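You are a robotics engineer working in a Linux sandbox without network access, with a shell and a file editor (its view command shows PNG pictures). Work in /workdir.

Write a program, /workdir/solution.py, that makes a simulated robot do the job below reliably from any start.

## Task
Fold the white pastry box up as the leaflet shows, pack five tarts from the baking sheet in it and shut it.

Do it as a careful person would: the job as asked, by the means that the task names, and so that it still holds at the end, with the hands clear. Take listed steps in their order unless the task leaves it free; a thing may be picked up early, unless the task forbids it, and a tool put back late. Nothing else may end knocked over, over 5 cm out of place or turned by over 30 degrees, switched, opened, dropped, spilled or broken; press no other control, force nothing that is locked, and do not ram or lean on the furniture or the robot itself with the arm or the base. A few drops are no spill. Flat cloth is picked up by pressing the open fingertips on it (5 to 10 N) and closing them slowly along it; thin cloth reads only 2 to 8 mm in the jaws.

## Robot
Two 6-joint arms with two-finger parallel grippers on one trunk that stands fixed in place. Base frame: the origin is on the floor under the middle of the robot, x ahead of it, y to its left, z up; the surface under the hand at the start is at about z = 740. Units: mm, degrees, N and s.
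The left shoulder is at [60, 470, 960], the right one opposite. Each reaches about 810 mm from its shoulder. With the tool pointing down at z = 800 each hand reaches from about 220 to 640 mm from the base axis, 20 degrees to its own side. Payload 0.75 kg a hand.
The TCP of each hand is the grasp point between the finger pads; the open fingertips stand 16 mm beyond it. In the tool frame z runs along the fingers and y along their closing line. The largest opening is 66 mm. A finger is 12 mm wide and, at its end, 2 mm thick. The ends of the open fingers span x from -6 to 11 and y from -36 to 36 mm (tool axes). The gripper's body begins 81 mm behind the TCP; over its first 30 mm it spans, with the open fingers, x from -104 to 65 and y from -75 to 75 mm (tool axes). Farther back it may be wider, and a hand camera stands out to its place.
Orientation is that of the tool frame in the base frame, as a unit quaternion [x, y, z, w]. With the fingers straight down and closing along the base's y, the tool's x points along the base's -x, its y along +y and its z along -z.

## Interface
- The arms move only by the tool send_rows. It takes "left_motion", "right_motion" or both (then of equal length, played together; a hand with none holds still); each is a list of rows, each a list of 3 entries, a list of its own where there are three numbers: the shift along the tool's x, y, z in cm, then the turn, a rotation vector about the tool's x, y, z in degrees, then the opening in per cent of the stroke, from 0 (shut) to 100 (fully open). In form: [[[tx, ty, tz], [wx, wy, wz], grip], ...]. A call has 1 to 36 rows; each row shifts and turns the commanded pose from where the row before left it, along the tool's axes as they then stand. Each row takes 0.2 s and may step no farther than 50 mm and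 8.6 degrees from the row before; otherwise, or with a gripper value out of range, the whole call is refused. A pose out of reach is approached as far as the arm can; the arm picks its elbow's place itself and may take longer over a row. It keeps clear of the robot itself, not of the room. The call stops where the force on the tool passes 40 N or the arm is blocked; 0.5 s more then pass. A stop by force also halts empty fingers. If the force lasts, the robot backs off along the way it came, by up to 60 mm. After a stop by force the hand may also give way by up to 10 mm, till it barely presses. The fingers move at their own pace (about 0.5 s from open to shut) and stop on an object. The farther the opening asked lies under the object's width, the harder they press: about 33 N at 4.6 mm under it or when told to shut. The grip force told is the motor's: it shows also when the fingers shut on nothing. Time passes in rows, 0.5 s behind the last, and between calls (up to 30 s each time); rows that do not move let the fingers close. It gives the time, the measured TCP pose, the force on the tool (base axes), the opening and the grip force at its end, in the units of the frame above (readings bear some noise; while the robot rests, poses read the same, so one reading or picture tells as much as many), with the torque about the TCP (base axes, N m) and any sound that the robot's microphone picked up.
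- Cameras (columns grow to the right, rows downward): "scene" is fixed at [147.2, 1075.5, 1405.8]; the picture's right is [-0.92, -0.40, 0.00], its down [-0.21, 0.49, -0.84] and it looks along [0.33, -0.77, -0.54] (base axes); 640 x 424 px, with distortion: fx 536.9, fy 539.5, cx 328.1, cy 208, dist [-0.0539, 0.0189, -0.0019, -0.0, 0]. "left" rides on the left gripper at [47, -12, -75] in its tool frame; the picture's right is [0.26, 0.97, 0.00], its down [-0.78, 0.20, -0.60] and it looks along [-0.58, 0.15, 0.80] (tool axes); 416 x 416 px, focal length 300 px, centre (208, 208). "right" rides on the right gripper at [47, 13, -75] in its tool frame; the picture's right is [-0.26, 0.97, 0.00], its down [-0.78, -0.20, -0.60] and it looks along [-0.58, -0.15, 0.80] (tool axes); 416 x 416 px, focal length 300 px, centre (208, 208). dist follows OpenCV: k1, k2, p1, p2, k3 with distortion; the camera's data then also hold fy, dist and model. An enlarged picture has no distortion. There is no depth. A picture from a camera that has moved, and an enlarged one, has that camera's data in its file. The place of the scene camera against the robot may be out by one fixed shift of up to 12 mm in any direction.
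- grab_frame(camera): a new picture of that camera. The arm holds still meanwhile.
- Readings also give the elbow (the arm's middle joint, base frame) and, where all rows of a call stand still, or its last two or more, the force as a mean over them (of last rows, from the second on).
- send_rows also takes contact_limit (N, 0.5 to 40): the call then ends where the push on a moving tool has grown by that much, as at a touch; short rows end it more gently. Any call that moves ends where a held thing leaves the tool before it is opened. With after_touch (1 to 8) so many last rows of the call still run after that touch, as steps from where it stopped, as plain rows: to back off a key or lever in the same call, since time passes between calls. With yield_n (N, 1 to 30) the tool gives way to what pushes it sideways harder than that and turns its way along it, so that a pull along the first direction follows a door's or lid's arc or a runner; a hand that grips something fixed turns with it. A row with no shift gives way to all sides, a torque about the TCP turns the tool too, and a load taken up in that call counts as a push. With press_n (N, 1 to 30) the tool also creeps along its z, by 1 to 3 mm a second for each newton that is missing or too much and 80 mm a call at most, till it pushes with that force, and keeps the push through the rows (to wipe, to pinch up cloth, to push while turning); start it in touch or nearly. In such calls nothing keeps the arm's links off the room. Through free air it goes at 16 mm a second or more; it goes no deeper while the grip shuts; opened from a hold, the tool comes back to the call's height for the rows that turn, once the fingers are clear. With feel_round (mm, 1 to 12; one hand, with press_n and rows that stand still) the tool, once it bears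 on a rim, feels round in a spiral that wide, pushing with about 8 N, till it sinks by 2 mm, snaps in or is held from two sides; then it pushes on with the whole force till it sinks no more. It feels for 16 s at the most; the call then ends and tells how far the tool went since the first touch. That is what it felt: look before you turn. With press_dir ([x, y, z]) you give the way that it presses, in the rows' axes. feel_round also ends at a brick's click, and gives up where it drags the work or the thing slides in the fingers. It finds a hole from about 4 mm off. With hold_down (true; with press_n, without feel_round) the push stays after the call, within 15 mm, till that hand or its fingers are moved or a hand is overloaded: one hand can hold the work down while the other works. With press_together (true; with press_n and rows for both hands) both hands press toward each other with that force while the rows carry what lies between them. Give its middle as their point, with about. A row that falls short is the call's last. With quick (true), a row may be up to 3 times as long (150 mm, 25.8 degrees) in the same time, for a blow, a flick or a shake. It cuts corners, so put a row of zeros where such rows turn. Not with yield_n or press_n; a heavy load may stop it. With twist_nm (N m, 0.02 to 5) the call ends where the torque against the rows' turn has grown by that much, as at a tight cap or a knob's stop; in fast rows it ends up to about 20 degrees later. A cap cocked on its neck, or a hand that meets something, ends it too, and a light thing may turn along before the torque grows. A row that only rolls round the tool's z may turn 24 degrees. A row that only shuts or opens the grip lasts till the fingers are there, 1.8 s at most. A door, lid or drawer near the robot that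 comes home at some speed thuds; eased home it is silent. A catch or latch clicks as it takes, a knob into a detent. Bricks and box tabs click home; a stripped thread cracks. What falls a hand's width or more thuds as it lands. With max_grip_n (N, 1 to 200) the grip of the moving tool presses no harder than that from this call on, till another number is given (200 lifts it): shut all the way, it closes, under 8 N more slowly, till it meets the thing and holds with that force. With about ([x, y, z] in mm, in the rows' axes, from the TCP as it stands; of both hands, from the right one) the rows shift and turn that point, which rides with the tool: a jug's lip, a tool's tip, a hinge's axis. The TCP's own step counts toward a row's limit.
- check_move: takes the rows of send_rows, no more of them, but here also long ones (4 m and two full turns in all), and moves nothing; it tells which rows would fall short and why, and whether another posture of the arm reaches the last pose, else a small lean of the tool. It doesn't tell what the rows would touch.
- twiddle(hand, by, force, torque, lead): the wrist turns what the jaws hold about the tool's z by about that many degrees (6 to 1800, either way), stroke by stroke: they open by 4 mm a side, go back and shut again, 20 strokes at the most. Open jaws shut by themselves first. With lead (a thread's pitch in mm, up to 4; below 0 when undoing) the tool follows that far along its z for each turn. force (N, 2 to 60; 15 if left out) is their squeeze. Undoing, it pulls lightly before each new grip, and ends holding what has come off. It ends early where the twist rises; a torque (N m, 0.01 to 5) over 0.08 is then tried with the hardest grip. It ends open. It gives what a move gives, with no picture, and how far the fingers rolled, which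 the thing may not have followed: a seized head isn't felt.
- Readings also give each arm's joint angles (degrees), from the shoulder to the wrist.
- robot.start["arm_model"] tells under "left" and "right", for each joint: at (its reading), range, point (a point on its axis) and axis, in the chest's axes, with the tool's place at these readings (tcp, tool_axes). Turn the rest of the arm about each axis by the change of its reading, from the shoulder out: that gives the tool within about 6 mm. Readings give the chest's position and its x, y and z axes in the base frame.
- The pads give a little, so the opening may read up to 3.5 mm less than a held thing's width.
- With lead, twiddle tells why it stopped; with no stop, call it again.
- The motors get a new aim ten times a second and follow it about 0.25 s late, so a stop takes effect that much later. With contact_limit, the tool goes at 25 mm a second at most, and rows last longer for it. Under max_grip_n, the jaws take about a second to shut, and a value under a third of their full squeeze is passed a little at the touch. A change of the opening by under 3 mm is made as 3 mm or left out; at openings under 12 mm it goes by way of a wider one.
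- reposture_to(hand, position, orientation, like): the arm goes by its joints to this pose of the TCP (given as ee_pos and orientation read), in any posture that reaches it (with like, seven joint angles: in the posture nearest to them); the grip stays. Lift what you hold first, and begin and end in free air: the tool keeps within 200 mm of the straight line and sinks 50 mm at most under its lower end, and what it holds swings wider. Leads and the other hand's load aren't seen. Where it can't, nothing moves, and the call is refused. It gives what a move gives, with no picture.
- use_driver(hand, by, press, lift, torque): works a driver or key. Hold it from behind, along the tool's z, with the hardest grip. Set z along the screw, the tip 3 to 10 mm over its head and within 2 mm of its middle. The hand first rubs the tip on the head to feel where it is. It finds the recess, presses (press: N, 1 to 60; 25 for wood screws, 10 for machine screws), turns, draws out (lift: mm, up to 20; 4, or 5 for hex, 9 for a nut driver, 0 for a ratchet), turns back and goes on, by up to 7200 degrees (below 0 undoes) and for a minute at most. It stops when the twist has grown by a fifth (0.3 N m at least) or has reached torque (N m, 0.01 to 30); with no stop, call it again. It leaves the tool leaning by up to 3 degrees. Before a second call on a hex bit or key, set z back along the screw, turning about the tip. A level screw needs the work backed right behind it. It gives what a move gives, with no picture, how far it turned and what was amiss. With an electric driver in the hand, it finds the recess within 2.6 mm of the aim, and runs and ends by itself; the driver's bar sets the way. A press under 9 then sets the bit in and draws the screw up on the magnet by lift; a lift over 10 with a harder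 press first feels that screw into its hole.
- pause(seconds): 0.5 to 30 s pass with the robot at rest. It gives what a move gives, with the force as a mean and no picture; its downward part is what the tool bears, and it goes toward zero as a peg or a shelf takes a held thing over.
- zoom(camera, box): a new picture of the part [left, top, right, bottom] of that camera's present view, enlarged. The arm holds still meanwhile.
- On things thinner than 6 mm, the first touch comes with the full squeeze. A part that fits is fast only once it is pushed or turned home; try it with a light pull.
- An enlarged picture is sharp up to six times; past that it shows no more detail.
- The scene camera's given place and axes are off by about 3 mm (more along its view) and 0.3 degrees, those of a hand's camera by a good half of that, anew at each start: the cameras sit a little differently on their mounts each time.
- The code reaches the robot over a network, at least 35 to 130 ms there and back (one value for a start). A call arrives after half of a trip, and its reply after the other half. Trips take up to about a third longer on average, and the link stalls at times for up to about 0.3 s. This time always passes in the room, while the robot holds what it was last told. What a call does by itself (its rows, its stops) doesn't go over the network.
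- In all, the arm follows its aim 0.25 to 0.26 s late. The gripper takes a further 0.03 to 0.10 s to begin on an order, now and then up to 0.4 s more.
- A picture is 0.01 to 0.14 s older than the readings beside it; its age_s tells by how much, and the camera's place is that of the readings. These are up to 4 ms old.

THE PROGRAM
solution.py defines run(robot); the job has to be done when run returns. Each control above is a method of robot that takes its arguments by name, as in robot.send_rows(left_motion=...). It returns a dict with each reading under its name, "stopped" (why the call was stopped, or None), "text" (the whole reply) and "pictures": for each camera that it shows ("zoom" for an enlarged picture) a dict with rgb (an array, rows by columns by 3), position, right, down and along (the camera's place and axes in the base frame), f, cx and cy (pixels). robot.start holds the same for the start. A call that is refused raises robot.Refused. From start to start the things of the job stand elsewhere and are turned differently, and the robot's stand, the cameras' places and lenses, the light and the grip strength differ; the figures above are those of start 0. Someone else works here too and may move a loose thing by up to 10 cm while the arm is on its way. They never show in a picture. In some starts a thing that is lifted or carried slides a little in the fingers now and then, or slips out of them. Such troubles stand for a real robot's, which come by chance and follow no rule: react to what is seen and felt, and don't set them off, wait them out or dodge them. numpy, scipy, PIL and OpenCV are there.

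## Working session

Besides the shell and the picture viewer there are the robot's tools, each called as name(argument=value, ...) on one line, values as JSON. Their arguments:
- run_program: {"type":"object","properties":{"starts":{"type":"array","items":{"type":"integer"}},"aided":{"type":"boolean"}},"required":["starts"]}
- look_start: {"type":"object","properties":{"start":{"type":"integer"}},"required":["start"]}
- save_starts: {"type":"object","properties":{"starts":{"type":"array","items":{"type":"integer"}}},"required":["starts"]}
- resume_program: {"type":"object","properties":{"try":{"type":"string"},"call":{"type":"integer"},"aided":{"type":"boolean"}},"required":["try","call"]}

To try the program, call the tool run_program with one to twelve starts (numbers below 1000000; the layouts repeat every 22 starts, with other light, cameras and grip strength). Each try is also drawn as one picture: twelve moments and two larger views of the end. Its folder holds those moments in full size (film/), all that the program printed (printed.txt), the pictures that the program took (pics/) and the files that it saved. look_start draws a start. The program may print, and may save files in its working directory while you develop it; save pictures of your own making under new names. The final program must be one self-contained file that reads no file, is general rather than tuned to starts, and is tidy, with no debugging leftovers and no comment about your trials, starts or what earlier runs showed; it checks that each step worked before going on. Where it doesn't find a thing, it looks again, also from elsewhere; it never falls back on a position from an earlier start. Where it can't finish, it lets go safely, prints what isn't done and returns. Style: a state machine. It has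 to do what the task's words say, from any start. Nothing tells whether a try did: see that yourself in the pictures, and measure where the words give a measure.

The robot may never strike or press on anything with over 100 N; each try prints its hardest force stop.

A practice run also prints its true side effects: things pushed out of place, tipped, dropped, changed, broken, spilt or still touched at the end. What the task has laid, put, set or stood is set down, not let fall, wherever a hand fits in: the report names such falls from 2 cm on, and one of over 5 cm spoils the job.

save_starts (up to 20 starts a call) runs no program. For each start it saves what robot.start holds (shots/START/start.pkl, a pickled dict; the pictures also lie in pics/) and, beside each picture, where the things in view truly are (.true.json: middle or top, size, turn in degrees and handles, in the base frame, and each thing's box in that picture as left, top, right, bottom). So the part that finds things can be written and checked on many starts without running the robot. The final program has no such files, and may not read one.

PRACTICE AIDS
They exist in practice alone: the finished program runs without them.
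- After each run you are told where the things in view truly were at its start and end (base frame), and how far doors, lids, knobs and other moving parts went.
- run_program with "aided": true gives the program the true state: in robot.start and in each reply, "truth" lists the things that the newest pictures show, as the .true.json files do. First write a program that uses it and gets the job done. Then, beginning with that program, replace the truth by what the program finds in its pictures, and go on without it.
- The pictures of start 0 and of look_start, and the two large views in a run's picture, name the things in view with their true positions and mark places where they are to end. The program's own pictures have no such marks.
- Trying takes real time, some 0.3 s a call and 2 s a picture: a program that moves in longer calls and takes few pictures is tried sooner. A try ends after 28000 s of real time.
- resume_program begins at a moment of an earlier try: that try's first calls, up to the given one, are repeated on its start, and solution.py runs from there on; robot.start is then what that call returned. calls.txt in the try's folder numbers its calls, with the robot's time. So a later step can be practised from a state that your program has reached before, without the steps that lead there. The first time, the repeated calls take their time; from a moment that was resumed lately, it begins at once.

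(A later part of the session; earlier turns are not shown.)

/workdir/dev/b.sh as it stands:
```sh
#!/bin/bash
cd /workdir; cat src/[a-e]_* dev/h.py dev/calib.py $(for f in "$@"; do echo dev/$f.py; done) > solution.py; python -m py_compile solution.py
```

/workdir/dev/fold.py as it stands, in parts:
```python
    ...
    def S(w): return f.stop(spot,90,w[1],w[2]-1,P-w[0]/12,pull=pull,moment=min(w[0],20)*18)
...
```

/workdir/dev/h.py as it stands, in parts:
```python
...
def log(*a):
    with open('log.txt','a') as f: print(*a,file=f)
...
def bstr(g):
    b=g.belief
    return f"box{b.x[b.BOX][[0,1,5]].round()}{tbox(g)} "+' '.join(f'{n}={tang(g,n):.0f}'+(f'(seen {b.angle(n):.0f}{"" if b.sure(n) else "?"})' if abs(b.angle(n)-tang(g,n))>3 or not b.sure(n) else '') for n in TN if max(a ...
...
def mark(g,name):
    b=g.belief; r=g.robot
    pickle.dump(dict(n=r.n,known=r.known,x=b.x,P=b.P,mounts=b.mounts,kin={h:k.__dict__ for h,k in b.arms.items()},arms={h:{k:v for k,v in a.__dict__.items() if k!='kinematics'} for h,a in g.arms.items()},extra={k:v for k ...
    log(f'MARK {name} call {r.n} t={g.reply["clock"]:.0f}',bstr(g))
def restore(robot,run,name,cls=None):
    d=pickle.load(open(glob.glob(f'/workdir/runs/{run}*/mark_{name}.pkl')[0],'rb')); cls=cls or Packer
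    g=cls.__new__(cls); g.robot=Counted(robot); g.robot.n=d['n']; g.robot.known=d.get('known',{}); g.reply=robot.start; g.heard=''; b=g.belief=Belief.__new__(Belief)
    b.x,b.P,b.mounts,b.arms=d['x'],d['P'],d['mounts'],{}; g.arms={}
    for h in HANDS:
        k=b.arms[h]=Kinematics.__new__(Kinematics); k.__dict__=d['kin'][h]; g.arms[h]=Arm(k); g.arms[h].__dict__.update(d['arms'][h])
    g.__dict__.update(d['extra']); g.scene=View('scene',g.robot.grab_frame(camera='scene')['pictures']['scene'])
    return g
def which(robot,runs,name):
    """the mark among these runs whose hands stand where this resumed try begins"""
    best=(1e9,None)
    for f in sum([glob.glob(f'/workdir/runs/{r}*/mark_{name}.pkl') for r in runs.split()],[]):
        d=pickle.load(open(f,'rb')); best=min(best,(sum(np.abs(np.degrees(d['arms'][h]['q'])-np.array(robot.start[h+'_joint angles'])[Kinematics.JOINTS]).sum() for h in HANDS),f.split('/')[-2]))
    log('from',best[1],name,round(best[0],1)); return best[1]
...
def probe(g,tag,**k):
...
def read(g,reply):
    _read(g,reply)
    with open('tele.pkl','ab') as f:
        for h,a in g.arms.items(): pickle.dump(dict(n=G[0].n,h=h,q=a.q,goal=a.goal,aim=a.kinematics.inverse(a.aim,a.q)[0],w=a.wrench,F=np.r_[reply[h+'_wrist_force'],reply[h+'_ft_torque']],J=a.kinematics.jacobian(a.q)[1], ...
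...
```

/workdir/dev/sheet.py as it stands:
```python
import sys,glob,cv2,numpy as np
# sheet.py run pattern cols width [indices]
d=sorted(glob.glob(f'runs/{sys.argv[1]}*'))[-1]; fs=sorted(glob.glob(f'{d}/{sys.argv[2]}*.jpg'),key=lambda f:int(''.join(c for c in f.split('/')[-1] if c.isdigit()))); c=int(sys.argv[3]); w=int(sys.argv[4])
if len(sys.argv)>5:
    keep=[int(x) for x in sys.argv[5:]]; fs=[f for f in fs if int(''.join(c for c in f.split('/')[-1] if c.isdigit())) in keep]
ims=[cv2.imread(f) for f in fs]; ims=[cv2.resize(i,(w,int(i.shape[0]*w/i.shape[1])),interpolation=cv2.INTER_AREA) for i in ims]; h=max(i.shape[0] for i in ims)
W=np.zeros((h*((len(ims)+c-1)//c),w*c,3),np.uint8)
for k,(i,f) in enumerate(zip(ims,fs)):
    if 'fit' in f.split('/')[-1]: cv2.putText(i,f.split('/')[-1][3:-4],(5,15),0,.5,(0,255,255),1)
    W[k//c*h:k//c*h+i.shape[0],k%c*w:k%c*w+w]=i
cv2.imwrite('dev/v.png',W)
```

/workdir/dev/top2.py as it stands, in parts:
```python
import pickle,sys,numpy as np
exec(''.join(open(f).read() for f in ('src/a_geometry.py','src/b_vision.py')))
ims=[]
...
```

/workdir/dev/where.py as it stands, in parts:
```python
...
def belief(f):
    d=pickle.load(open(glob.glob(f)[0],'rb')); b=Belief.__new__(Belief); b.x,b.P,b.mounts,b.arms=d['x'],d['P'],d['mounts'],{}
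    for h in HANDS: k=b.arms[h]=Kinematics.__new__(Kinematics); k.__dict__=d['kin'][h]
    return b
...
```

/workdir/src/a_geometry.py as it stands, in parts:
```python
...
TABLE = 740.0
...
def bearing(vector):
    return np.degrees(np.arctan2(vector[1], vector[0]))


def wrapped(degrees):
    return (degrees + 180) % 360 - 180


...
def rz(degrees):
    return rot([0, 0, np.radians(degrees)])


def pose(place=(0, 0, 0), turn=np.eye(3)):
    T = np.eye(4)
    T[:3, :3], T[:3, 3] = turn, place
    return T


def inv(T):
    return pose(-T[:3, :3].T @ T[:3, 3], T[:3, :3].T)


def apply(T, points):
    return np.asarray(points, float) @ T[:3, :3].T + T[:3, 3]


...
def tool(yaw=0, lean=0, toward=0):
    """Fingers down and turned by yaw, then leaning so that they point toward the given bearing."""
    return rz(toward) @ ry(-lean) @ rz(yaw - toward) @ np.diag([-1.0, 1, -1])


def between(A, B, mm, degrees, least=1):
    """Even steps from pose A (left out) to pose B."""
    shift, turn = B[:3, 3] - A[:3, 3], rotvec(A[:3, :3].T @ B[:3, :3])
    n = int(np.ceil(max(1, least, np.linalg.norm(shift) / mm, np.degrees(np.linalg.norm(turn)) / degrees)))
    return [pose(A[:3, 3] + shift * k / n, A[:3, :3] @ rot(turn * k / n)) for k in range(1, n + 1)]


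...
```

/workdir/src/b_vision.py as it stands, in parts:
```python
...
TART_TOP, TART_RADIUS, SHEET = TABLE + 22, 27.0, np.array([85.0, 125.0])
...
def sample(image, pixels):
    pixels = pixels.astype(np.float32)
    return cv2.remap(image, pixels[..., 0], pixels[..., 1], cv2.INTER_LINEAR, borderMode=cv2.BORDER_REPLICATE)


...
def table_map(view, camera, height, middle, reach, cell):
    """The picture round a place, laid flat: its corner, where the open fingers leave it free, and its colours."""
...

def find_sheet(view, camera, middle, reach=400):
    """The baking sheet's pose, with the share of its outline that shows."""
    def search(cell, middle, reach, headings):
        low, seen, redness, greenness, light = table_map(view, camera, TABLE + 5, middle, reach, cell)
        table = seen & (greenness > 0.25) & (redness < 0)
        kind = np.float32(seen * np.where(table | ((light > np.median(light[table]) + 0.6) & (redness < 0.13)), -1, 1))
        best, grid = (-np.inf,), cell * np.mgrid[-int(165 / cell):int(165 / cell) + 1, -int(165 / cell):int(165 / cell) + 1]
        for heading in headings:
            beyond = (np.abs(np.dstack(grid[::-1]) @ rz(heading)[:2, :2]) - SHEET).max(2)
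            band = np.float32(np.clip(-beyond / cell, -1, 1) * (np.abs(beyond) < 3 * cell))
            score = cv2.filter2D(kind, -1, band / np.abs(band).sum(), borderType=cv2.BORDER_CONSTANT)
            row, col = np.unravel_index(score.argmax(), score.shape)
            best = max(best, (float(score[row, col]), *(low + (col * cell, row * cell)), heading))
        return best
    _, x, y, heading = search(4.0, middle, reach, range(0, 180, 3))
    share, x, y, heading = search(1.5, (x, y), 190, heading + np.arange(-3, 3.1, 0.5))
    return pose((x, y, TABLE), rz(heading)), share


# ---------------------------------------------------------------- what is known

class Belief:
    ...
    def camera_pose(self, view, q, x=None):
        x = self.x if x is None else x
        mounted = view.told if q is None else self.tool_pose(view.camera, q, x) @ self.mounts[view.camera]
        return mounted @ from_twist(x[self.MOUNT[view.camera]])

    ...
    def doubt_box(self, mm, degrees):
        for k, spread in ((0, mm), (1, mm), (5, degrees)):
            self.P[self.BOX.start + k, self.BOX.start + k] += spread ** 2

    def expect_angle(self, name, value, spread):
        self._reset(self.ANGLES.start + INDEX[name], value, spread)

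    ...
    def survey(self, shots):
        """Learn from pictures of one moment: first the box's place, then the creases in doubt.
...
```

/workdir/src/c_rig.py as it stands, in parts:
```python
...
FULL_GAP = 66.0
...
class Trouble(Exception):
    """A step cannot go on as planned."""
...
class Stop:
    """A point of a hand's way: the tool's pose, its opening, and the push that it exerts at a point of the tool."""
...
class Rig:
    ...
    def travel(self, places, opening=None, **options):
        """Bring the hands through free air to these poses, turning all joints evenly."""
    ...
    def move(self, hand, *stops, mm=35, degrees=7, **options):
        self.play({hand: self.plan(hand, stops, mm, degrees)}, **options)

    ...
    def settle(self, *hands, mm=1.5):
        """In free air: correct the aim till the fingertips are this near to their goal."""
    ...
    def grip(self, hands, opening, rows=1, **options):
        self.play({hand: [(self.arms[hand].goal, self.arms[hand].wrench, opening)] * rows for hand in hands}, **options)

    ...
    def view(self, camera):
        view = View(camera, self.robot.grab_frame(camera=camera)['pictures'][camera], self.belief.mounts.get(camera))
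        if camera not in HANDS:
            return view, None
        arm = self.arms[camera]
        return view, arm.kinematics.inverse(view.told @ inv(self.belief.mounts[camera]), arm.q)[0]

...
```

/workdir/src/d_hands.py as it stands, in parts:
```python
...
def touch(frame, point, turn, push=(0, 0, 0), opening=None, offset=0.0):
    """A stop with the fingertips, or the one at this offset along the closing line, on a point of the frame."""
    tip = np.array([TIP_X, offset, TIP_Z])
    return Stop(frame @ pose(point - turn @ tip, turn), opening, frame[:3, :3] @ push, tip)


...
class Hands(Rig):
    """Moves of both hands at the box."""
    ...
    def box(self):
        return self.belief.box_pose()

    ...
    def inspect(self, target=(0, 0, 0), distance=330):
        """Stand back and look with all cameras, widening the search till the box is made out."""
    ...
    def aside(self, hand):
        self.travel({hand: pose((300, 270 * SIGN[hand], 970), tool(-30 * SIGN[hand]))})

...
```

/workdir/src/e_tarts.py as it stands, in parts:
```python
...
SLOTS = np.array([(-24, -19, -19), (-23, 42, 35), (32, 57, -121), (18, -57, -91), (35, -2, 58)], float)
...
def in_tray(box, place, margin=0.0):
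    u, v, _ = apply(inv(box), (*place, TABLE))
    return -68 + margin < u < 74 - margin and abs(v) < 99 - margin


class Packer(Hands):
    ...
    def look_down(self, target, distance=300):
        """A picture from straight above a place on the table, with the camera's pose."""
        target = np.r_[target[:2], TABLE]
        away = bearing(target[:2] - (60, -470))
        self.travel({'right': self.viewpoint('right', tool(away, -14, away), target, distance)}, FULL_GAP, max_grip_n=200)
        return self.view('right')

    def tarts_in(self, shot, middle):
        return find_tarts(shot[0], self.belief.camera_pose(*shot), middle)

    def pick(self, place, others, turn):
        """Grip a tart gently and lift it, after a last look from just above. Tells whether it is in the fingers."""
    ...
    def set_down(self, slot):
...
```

View /workdir/dev/v.png

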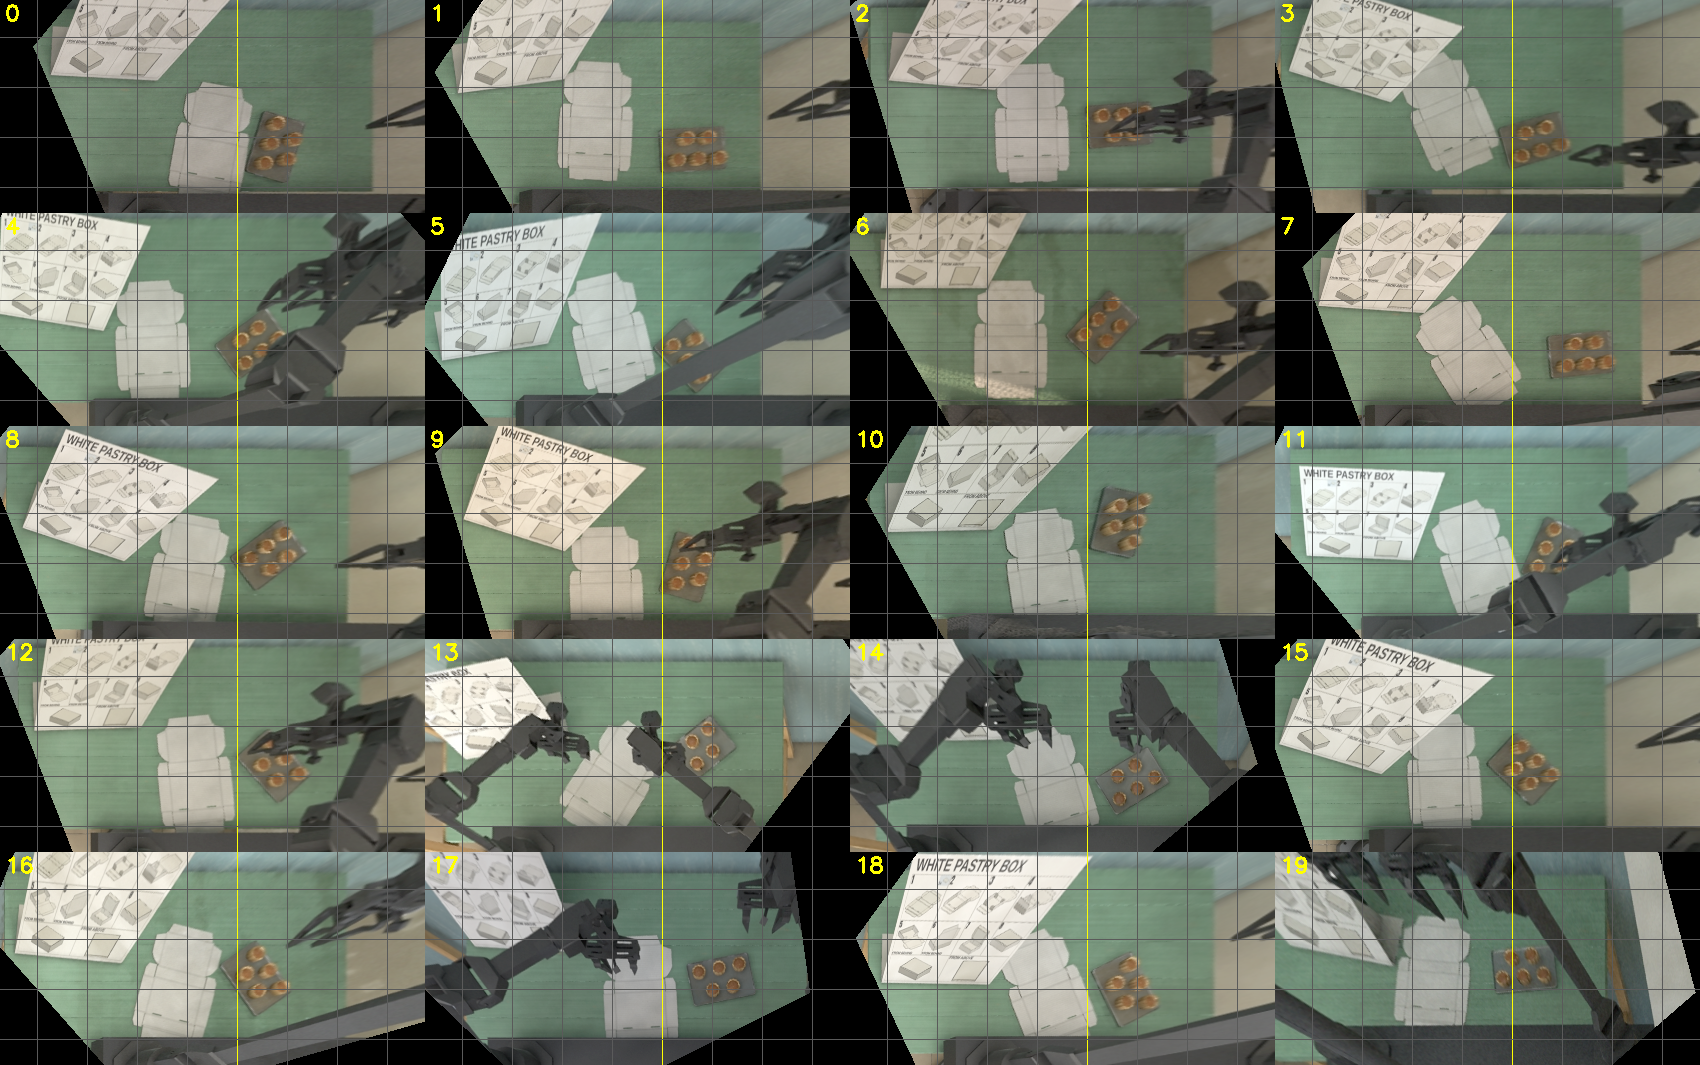

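```bash
cd /workdir; python - <<'E'
s=open('src/b_vision.py').read()
i,j=s.index('def find_sheet('),s.index('# ---------------------------------------------------------------- what is known')
s=s[:i]+'''def sheet_map(view, camera, middle, reach, cell):
    """1 where the baking sheet may lie, -1 on bare table and on card, 0 where the picture does not tell."""
    low, seen, redness, greenness, light = table_map(view, camera, TABLE + 5, middle, reach, cell)
    table = seen & (greenness > 0.25) & (redness < 0)
    card = (light > np.median(light[table] if table.any() else light) + 0.75) & (redness < 0.13)
    return low, np.float32(seen * np.where(table | card, -1, 1))


def find_sheet(view, camera, middle, reach=400):
    """The baking sheet's pose, with the share of its outline that shows."""
    def search(cell, middle, reach, headings):
        low, kind = sheet_map(view, camera, middle, reach, cell)
        best, grid = (-np.inf,), cell * np.mgrid[-int(165 / cell):int(165 / cell) + 1, -int(165 / cell):int(165 / cell) + 1]
        for heading in headings:
            beyond = (np.abs(np.dstack(grid[::-1]) @ rz(heading)[:2, :2]) - SHEET).max(2)
            band = np.float32(np.clip(-beyond / cell, -1, 1) * (np.abs(beyond) < 3 * cell))
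            score = cv2.filter2D(kind, -1, band / np.abs(band).sum(), borderType=cv2.BORDER_CONSTANT)
            row, col = np.unravel_index(score.argmax(), score.shape)
            best = max(best, (float(score[row, col]), *(low + (col * cell, row * cell)), heading))
        return best
    _, x, y, heading = search(4.0, middle, reach, range(0, 180, 3))
    share, x, y, heading = search(1.5, (x, y), 190, heading + np.arange(-3, 3.1, 0.5))
    return pose((x, y, TABLE), rz(heading)), share


def rim_shows(view, camera, rim):
    """Whether the sheet's rim is at this frame, whose y axis points out of the sheet."""
    low, kind = sheet_map(view, camera, rim[:2, 3], 60, 1.0)
    inside, outside = (sample(kind, apply(rim, [[(x, y, 0) for x in range(-25, 26, 5)]])[..., :2] - low).mean() for y in (-6, 10))
    return inside - outside > 0.8


'''+s[j:]
open('src/b_vision.py','w').write(s)
s=open('src/e_tarts.py').read()
s+='''
    def find_sheet(self, guess):
        """The sheet's pose and the tarts in sight, from a picture taken right over it."""
        for target in (guess, (440, -130), (440, -300), (540, -80), (350, -80)):
            for _ in range(3):
                shot = self.look_down(np.asarray(target, float), 330)
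                sheet, share = find_sheet(shot[0], self.belief.camera_pose(*shot), target)
                if share > 0.4 and np.linalg.norm(sheet[:2, 3] - target) < 45:
                    return sheet, self.tarts_in(shot, target)
                if share < 0.2:
                    break
                target = np.clip(sheet[:2, 3], (300, -400), (600, 20))
        raise Trouble('the baking sheet is not in sight')

    def slide_sheet(self, sheet, tarts, way):
        """Pinch the sheet's rim where no tart is near and slide it through these poses. Tells whether it did."""
        def merit(rim):
            room = min([np.linalg.norm(apply(sheet @ rim, (0, -16, 0))[:2] - tart) for tart in tarts] + [48])
            far = max(np.linalg.norm((frame @ rim)[:2, 3] - (60, -470)) for frame in [sheet] + way)
            return 10 * room - 0.3 * far - 10 * max(0, far - 550) - 0.5 * abs(rim[:2, 3] @ rim[:2, 0])
        rim = max((pose(turn=rz(turn)) @ pose((along * SHEET[turn // 90 % 2], SHEET[1 - turn // 90 % 2] - 2, 0))
                   for turn in range(0, 360, 90) for along in (0, 0.32, -0.32)), key=merit)
        yaws = [bearing((frame @ rim)[:2, 0]) for frame in (sheet, way[-1])]
        flip = min((0, 180), key=lambda flip: max(abs(wrapped(yaw + flip - 35)) for yaw in yaws))

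        def at(frame, w, press=0):
            return touch(frame @ rim, np.array([0, 0, w]), tool(flip), (0, 0, -press))
        self.travel({'right': at(sheet, 110).place}, FULL_GAP, max_grip_n=200)
        shot = self.view('right')
        finger = apply(sheet @ rim, (0, -16, 0))[:2]
        if not rim_shows(shot[0], self.belief.camera_pose(*shot), sheet @ rim) or any(
                np.linalg.norm(tart - finger) < 36 for tart in self.tarts_in(shot, finger)):
            return False
        self.move('right', Stop(at(sheet, 50).place, 22), at(sheet, 17))
        self.settle('right')
        self.move('right', at(sheet, 4.5), at(sheet, 4.5, 3), mm=4)
        self.grip(['right'], 0, 2)
        self.probe('rim')
        self.move('right', *[at(frame, 4.5) for start, end in zip([sheet] + way, way) for frame in between(start, end, 14, 3.5)])
        self.probe('slid')
        self.grip(['right'], 20)
        self.move('right', at(way[-1], 80))
        return True
'''
open('src/e_tarts.py','w').write(s)
E
cat > dev/e28.py <<'E'
def ttarts(g):
    t=g.robot.known['white pastry box']; B=inv(pose(t['centre'],rz(t['yaw']+90)))
    return [(apply(B,x['centre']).round().tolist(),x.get('tilt')) for x in g.robot.truth if x['name']=='tart' and np.linalg.norm(apply(B,x['centre']))<120]
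@guarded
def run(robot):
    g=restore(robot,which(robot,'055','flap'),'flap')
    g.belief.expect_angle('back',44,1); g.belief.expect_angle('lid',6,1); SHOT[0]=False
    def pr(g,t):
        v,q=g.view('right'); NPIC[0]+=1; cv2.imwrite(f'snap{NPIC[0]:03d}.jpg',v.rgb[...,::-1]); probe(g,t)
    Hands.probe=pr
    g.aside('left'); home=np.array([470,-300.])
    t=g.robot.known['baking sheet']; S=pose((401,-363,740),rz(137)); tarts=g.tarts_in(g.look_down(S[:2,3]),S[:2,3]); goal=pose((*home,740),rz(90))
    log(g.slide_sheet(S,tarts,[pose((500,-335,740),rz(110)),goal])); S,tarts=g.find_sheet(home); log(S[:2,3],bearing(S[:2,0]),len(tarts),g.robot.known['baking sheet']['centre'])
    for slot in SLOTS:
        tarts=g.tarts_in(g.look_down(home),home); log(len(tarts),np.array(tarts).ravel())
        tarts.sort(key=lambda t:t[1]); ok=g.pick(tarts[0],tarts[1:],slot[2]+90); log('picked',ok,g.arms['right'].gap)
        if ok: g.set_down(slot)
        s=g.look_down(g.box[:2,3]); g.belief.doubt_box(4,2); n=g.belief.survey([s]); log(n,bstr(g)[:34],'seen',[apply(inv(g.box),(*t,0))[:2].round().tolist() for t in g.tarts_in(s,g.box[:2,3]) if in_tray(g.box,t)],'true',ttarts(g))
    g.inspect((60,0,60)); mark(g,'packed')
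E
dev/b.sh e28
```

```text
(no output)
```

resume_program(try="055_start15", call=438, aided=true)

```text
start 15: the program ran to its end; ended at 693 s after 24 calls; force stops 0; side effects: tart sheet was pushed out of place; picture: runs/060_start15/film.png
truly, at the start (base frame, mm): white pastry box middle [338.0, 277.0, 741.0], turned -87.0 degrees; tart middle [497.0, -5.0, 753.0], turned 136.0 degrees; white pastry box inside top [339.0, 277.0, 743.0], turned -87.0 degrees; tart middle [357.0, -37.0, 753.0], turned -104.0 degrees; tart middle [387.0, -121.0, 753.0], turned -64.0 degrees; tart middle [412.0, 21.0, 753.0], turned 176.0 degrees; tart middle [442.0, -63.0, 753.0], turned -144.0 degrees; baking sheet middle [413.0, -35.0, 744.0], turned 136.0 degrees; white pastry box right side middle [345.0, 156.0, 741.0], turned to 0.0 degrees (shut 90.0, open 0.0); white pastry box back wall middle [434.0, 283.0, 741.0], turned to -0.0 degrees (shut 90.0, open 0.0); white pastry box front wall middle [241.0, 272.0, 741.0], turned to -0.0 degrees (shut 90.0, open 0.0); white pastry box right back ear middle [441.0, 162.0, 741.0], turned to 0.0 degrees (shut 90.0, open 0.0); white pastry box right front ear middle [246.0, 150.0, 741.0], turned to -0.0 degrees (shut 90.0, open 0.0); white pastry box wall top middle [215.0, 270.0, 741.0], turned to -0.0 degrees (shut 90.0, open 0.0); white pastry box inner wall middle [190.0, 269.0, 741.0], turned to 0.0 degrees (shut 90.0, open 0.0); white pastry box left side middle [330.0, 399.0, 741.0], turned to 0.0 degrees (shut 90.0, open 0.0)
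truly, at the end (base frame, mm): white pastry box middle [366.0, -111.0, 741.0], turned 0.0 degrees; tart middle [480.0, -332.0, 753.0], turned 137.0 degrees; white pastry box inside top [366.0, -110.0, 743.0], turned 0.0 degrees; tart middle [340.0, -365.0, 753.0], turned -103.0 degrees; tart middle [372.0, -449.0, 753.0], turned -63.0 degrees; tart middle [394.0, -307.0, 753.0], turned 177.0 degrees; tart middle [426.0, -391.0, 753.0], turned -143.0 degrees; white pastry box lid flap middle [366.0, 83.0, 896.0], turned to 45.7 degrees (shut 90.0, open 0.0); baking sheet middle [397.0, -362.0, 744.0], turned 137.0 degrees; white pastry box wall top middle [366.0, -182.0, 787.0], turned to 88.7 degrees (shut 90.0, open 0.0); white pastry box front wall middle [366.0, -186.0, 764.0], turned to 89.3 degrees (shut 90.0, open 0.0); white pastry box inner wall middle [366.0, -179.0, 765.0], turned to 90.4 degrees (shut 90.0, open 0.0); white pastry box left lid wing middle [275.0, 29.0, 838.0], turned to 101.7 degrees (shut 90.0, open 0.0); white pastry box lid middle [366.0, 40.0, 825.0], turned to 5.9 degrees (shut 90.0, open 0.0); white pastry box right lid wing middle [457.0, 29.0, 838.0], turned to 101.8 degrees (shut 90.0, open 0.0); white pastry box left side middle [267.0, -112.0, 764.0], turned to 89.4 degrees (shut 90.0, open 0.0)
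truly, parts that move: white pastry box right side turns from 90 (shut) to 0 (open) degrees: 0 at the start, 0 to 90 on the way, 90 at the end; white pastry box back wall turns from 90 (shut) to 0 (open) degrees: -0 at the start, -0 to 43.6 on the way, 43.6 at the end; white pastry box front wall turns from 90 (shut) to 0 (open) degrees: -0 at the start, -0 to 89.3 on the way, 89.3 at the end; white pastry box right back ear turns from 90 (shut) to 0 (open) degrees: 0 at the start, 0 to 87.9 on the way, 87.9 at the end; white pastry box right front ear turns from 90 (shut) to 0 (open) degrees: -0 at the start, -0 to -0 on the way, -0 at the end; white pastry box wall top turns from 90 (shut) to 0 (open) degrees: -0 at the start, -0 to 88.7 on the way, 88.7 at the end; white pastry box inner wall turns from 90 (shut) to 0 (open) degrees: 0 at the start, 0 to 90.4 on the way, 90.4 at the end; white pastry box left side turns from 90 (shut) to 0 (open) degrees: 0 at the start, 0 to 89.4 on the way, 89.4 at the end
```

```bash
cd /workdir; cat runs/060*/log.txt | cut -c1-330; python dev/sheet.py 060 snap 6 300
```

```text
from 055_start15 flap 0.6
False
in find_sheet
    shot = self.look_down(np.asarray(target, float), 330)
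  File "solution.py", line 1244, in look_down
    self.travel({'right': self.viewpoint('right', tool(away, -14, away), target, distance)}, FULL_GAP, max_grip_n=200)
    ~~~~~~~~~~~^^^^^^^^^^^^^^^^^^^^^^^^^^^^^^^^^^^^^^^^^^^^^^^^^^^^^^^^^^^^^^^^^^^^^^^^^^^^^^^^^^^^^^^^^^^^^^^^^^^^^^^
  File "solution.py", line 731, in travel
    arm, end = self.arms[hand], self.posture(hand, place)
                                ~~~~~~~~~~~~^^^^^^^^^^^^^
  File "solution.py", line 716, in posture
    raise Trouble(f'the {hand} hand does not reach {place[:3, 3].round()}')
<run_path>.Trouble: the right hand does not reach [500. -82. 977.]
Traceback (most recent call last):
  File "/workdir/dev/sheet.py", line 6, in <module>
    ims=[cv2.imread(f) for f in fs]; ims=[cv2.resize(i,(w,int(i.shape[0]*w/i.shape[1])),interpolation=cv2.INTER_AREA) for i in ims]; h=max(i.shape[0] for i in ims)
                                                                                                                                       ~~~^^^^^^^^^^^^^^^^^^^^^^^^^
ValueError: max() iterable argument is empty
```

View /workdir/dev/v.png

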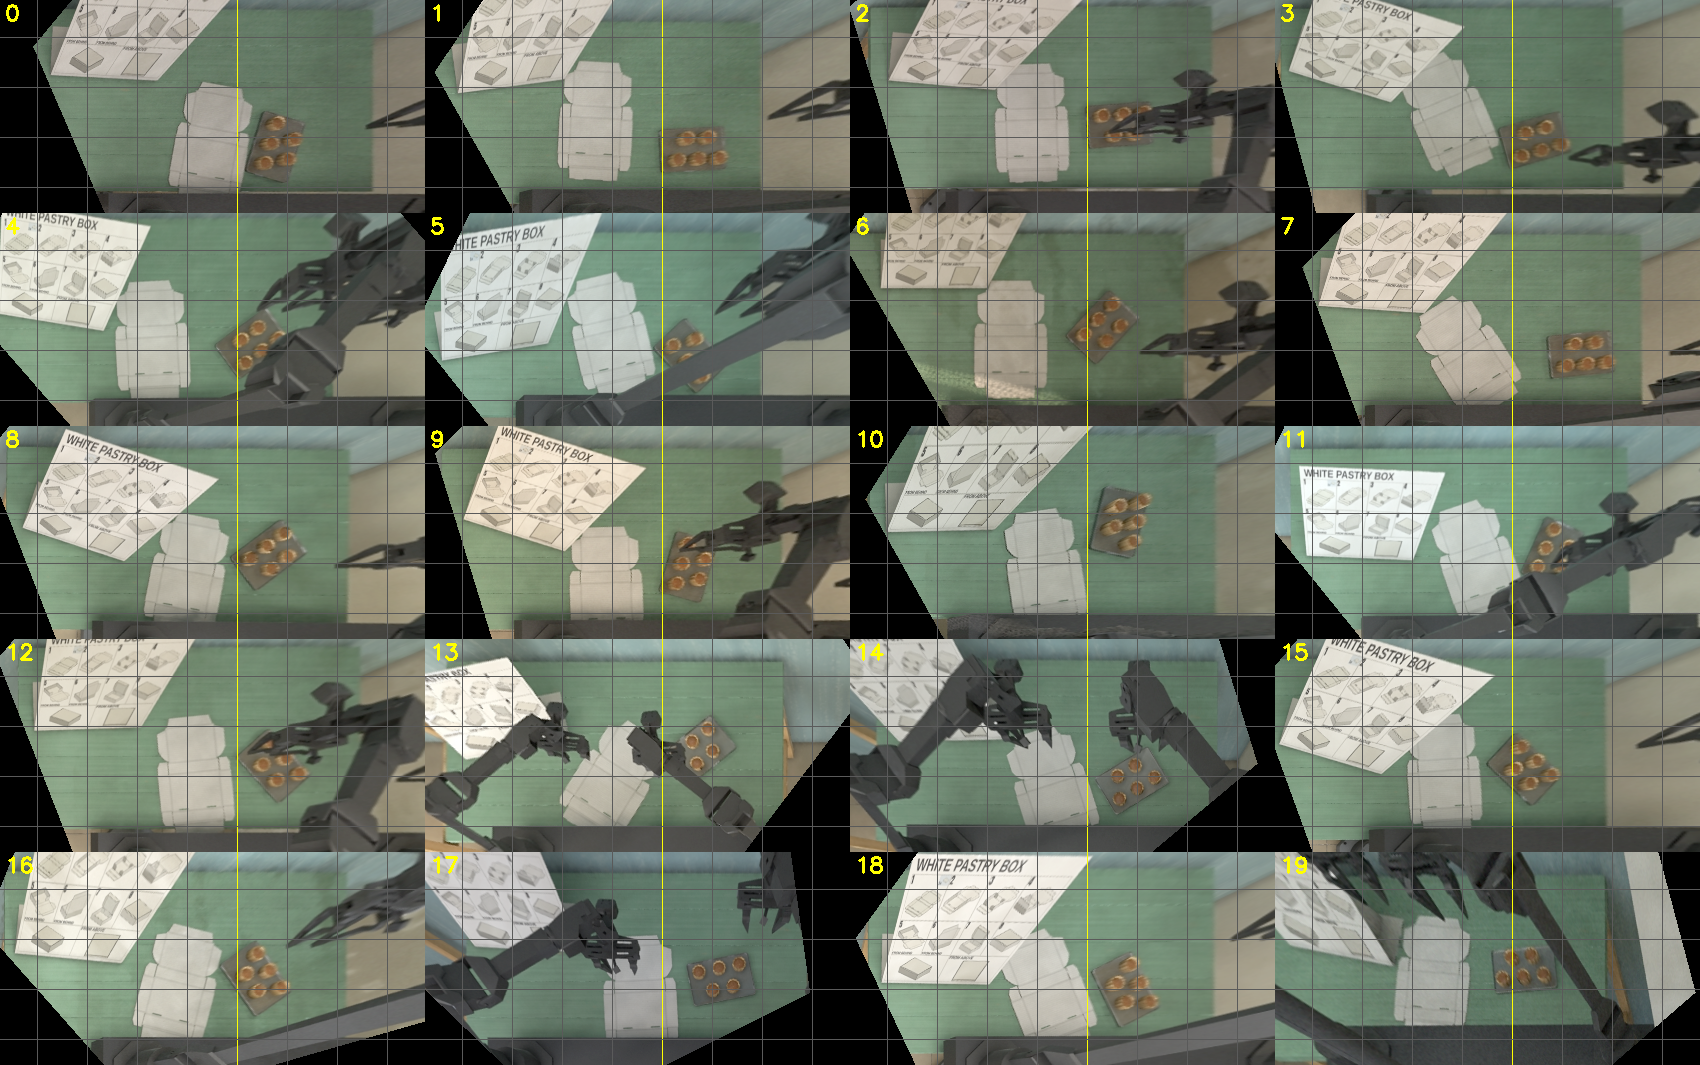

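```bash
cd /workdir; ls; ls src dev; wc -l src/* dev/*.py
```

```text
__pycache__
dev
pics
runs
shots
solution.py
src
start0
dev:
a1.py
a2.py
a3.py
a4.py
a5.py
a6.py
a7.py
b.sh
cal1.pkl
calib.py
d1.py
d2.py
d3.py
dry.py
e1.py
e10.py
e11.py
e12.py
e13.py
e14.py
e15.py
e16.py
e17.py
e18.py
e19.py
e2.py
e20.py
e21.py
e22.py
e23.py
e24.py
e25.py
e26.py
e27.py
e28.py
e3.py
e4.py
e5.py
e6.py
e7.py
e8.py
e9.py
fold.py
geo.py
h.py
k0.py
lay.pkl
lay.py
lay2.py
lay3.py
leaf.png
m0.png
m1.png
m1.py
mont.py
old_moves.py
old_shut.py
sheet.py
stitch.py
sv.py
t1.py
tele.py
top.png
top.py
top2.py
top3.py
top_raw.png
v.png
v0.py
where.py

src:
a_geometry.py
b_vision.py
c_rig.py
d_hands.py
e_tarts.py
   245 src/a_geometry.py
   383 src/b_vision.py
   186 src/c_rig.py
   399 src/d_hands.py
   111 src/e_tarts.py
    18 dev/a1.py
    16 dev/a2.py
    31 dev/a3.py
    14 dev/a4.py
    13 dev/a5.py
    11 dev/a6.py
    27 dev/a7.py
    29 dev/calib.py
     6 dev/d1.py
     4 dev/d2.py
    11 dev/d3.py
    82 dev/dry.py
    24 dev/e1.py
     8 dev/e10.py
    22 dev/e11.py
    29 dev/e12.py
     6 dev/e13.py
    14 dev/e14.py
    29 dev/e15.py
    10 dev/e16.py
    30 dev/e17.py
     9 dev/e18.py
     6 dev/e19.py
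    22 dev/e2.py
     7 dev/e20.py
     6 dev/e21.py
     7 dev/e22.py
     9 dev/e23.py
     9 dev/e24.py
     5 dev/e25.py
    13 dev/e26.py
     9 dev/e27.py
    19 dev/e28.py
    35 dev/e3.py
    23 dev/e4.py
    19 dev/e5.py
    11 dev/e6.py
    25 dev/e7.py
    16 dev/e8.py
    26 dev/e9.py
    45 dev/fold.py
    16 dev/geo.py
    90 dev/h.py
    71 dev/k0.py
    11 dev/lay.py
    20 dev/lay2.py
    24 dev/lay3.py
     8 dev/m1.py
    20 dev/mont.py
    77 dev/old_moves.py
    44 dev/old_shut.py
    11 dev/sheet.py
    15 dev/stitch.py
    15 dev/sv.py
    11 dev/t1.py
    10 dev/tele.py
    20 dev/top.py
    12 dev/top2.py
    10 dev/top3.py
   126 dev/v0.py
    12 dev/where.py
  2702 total
```

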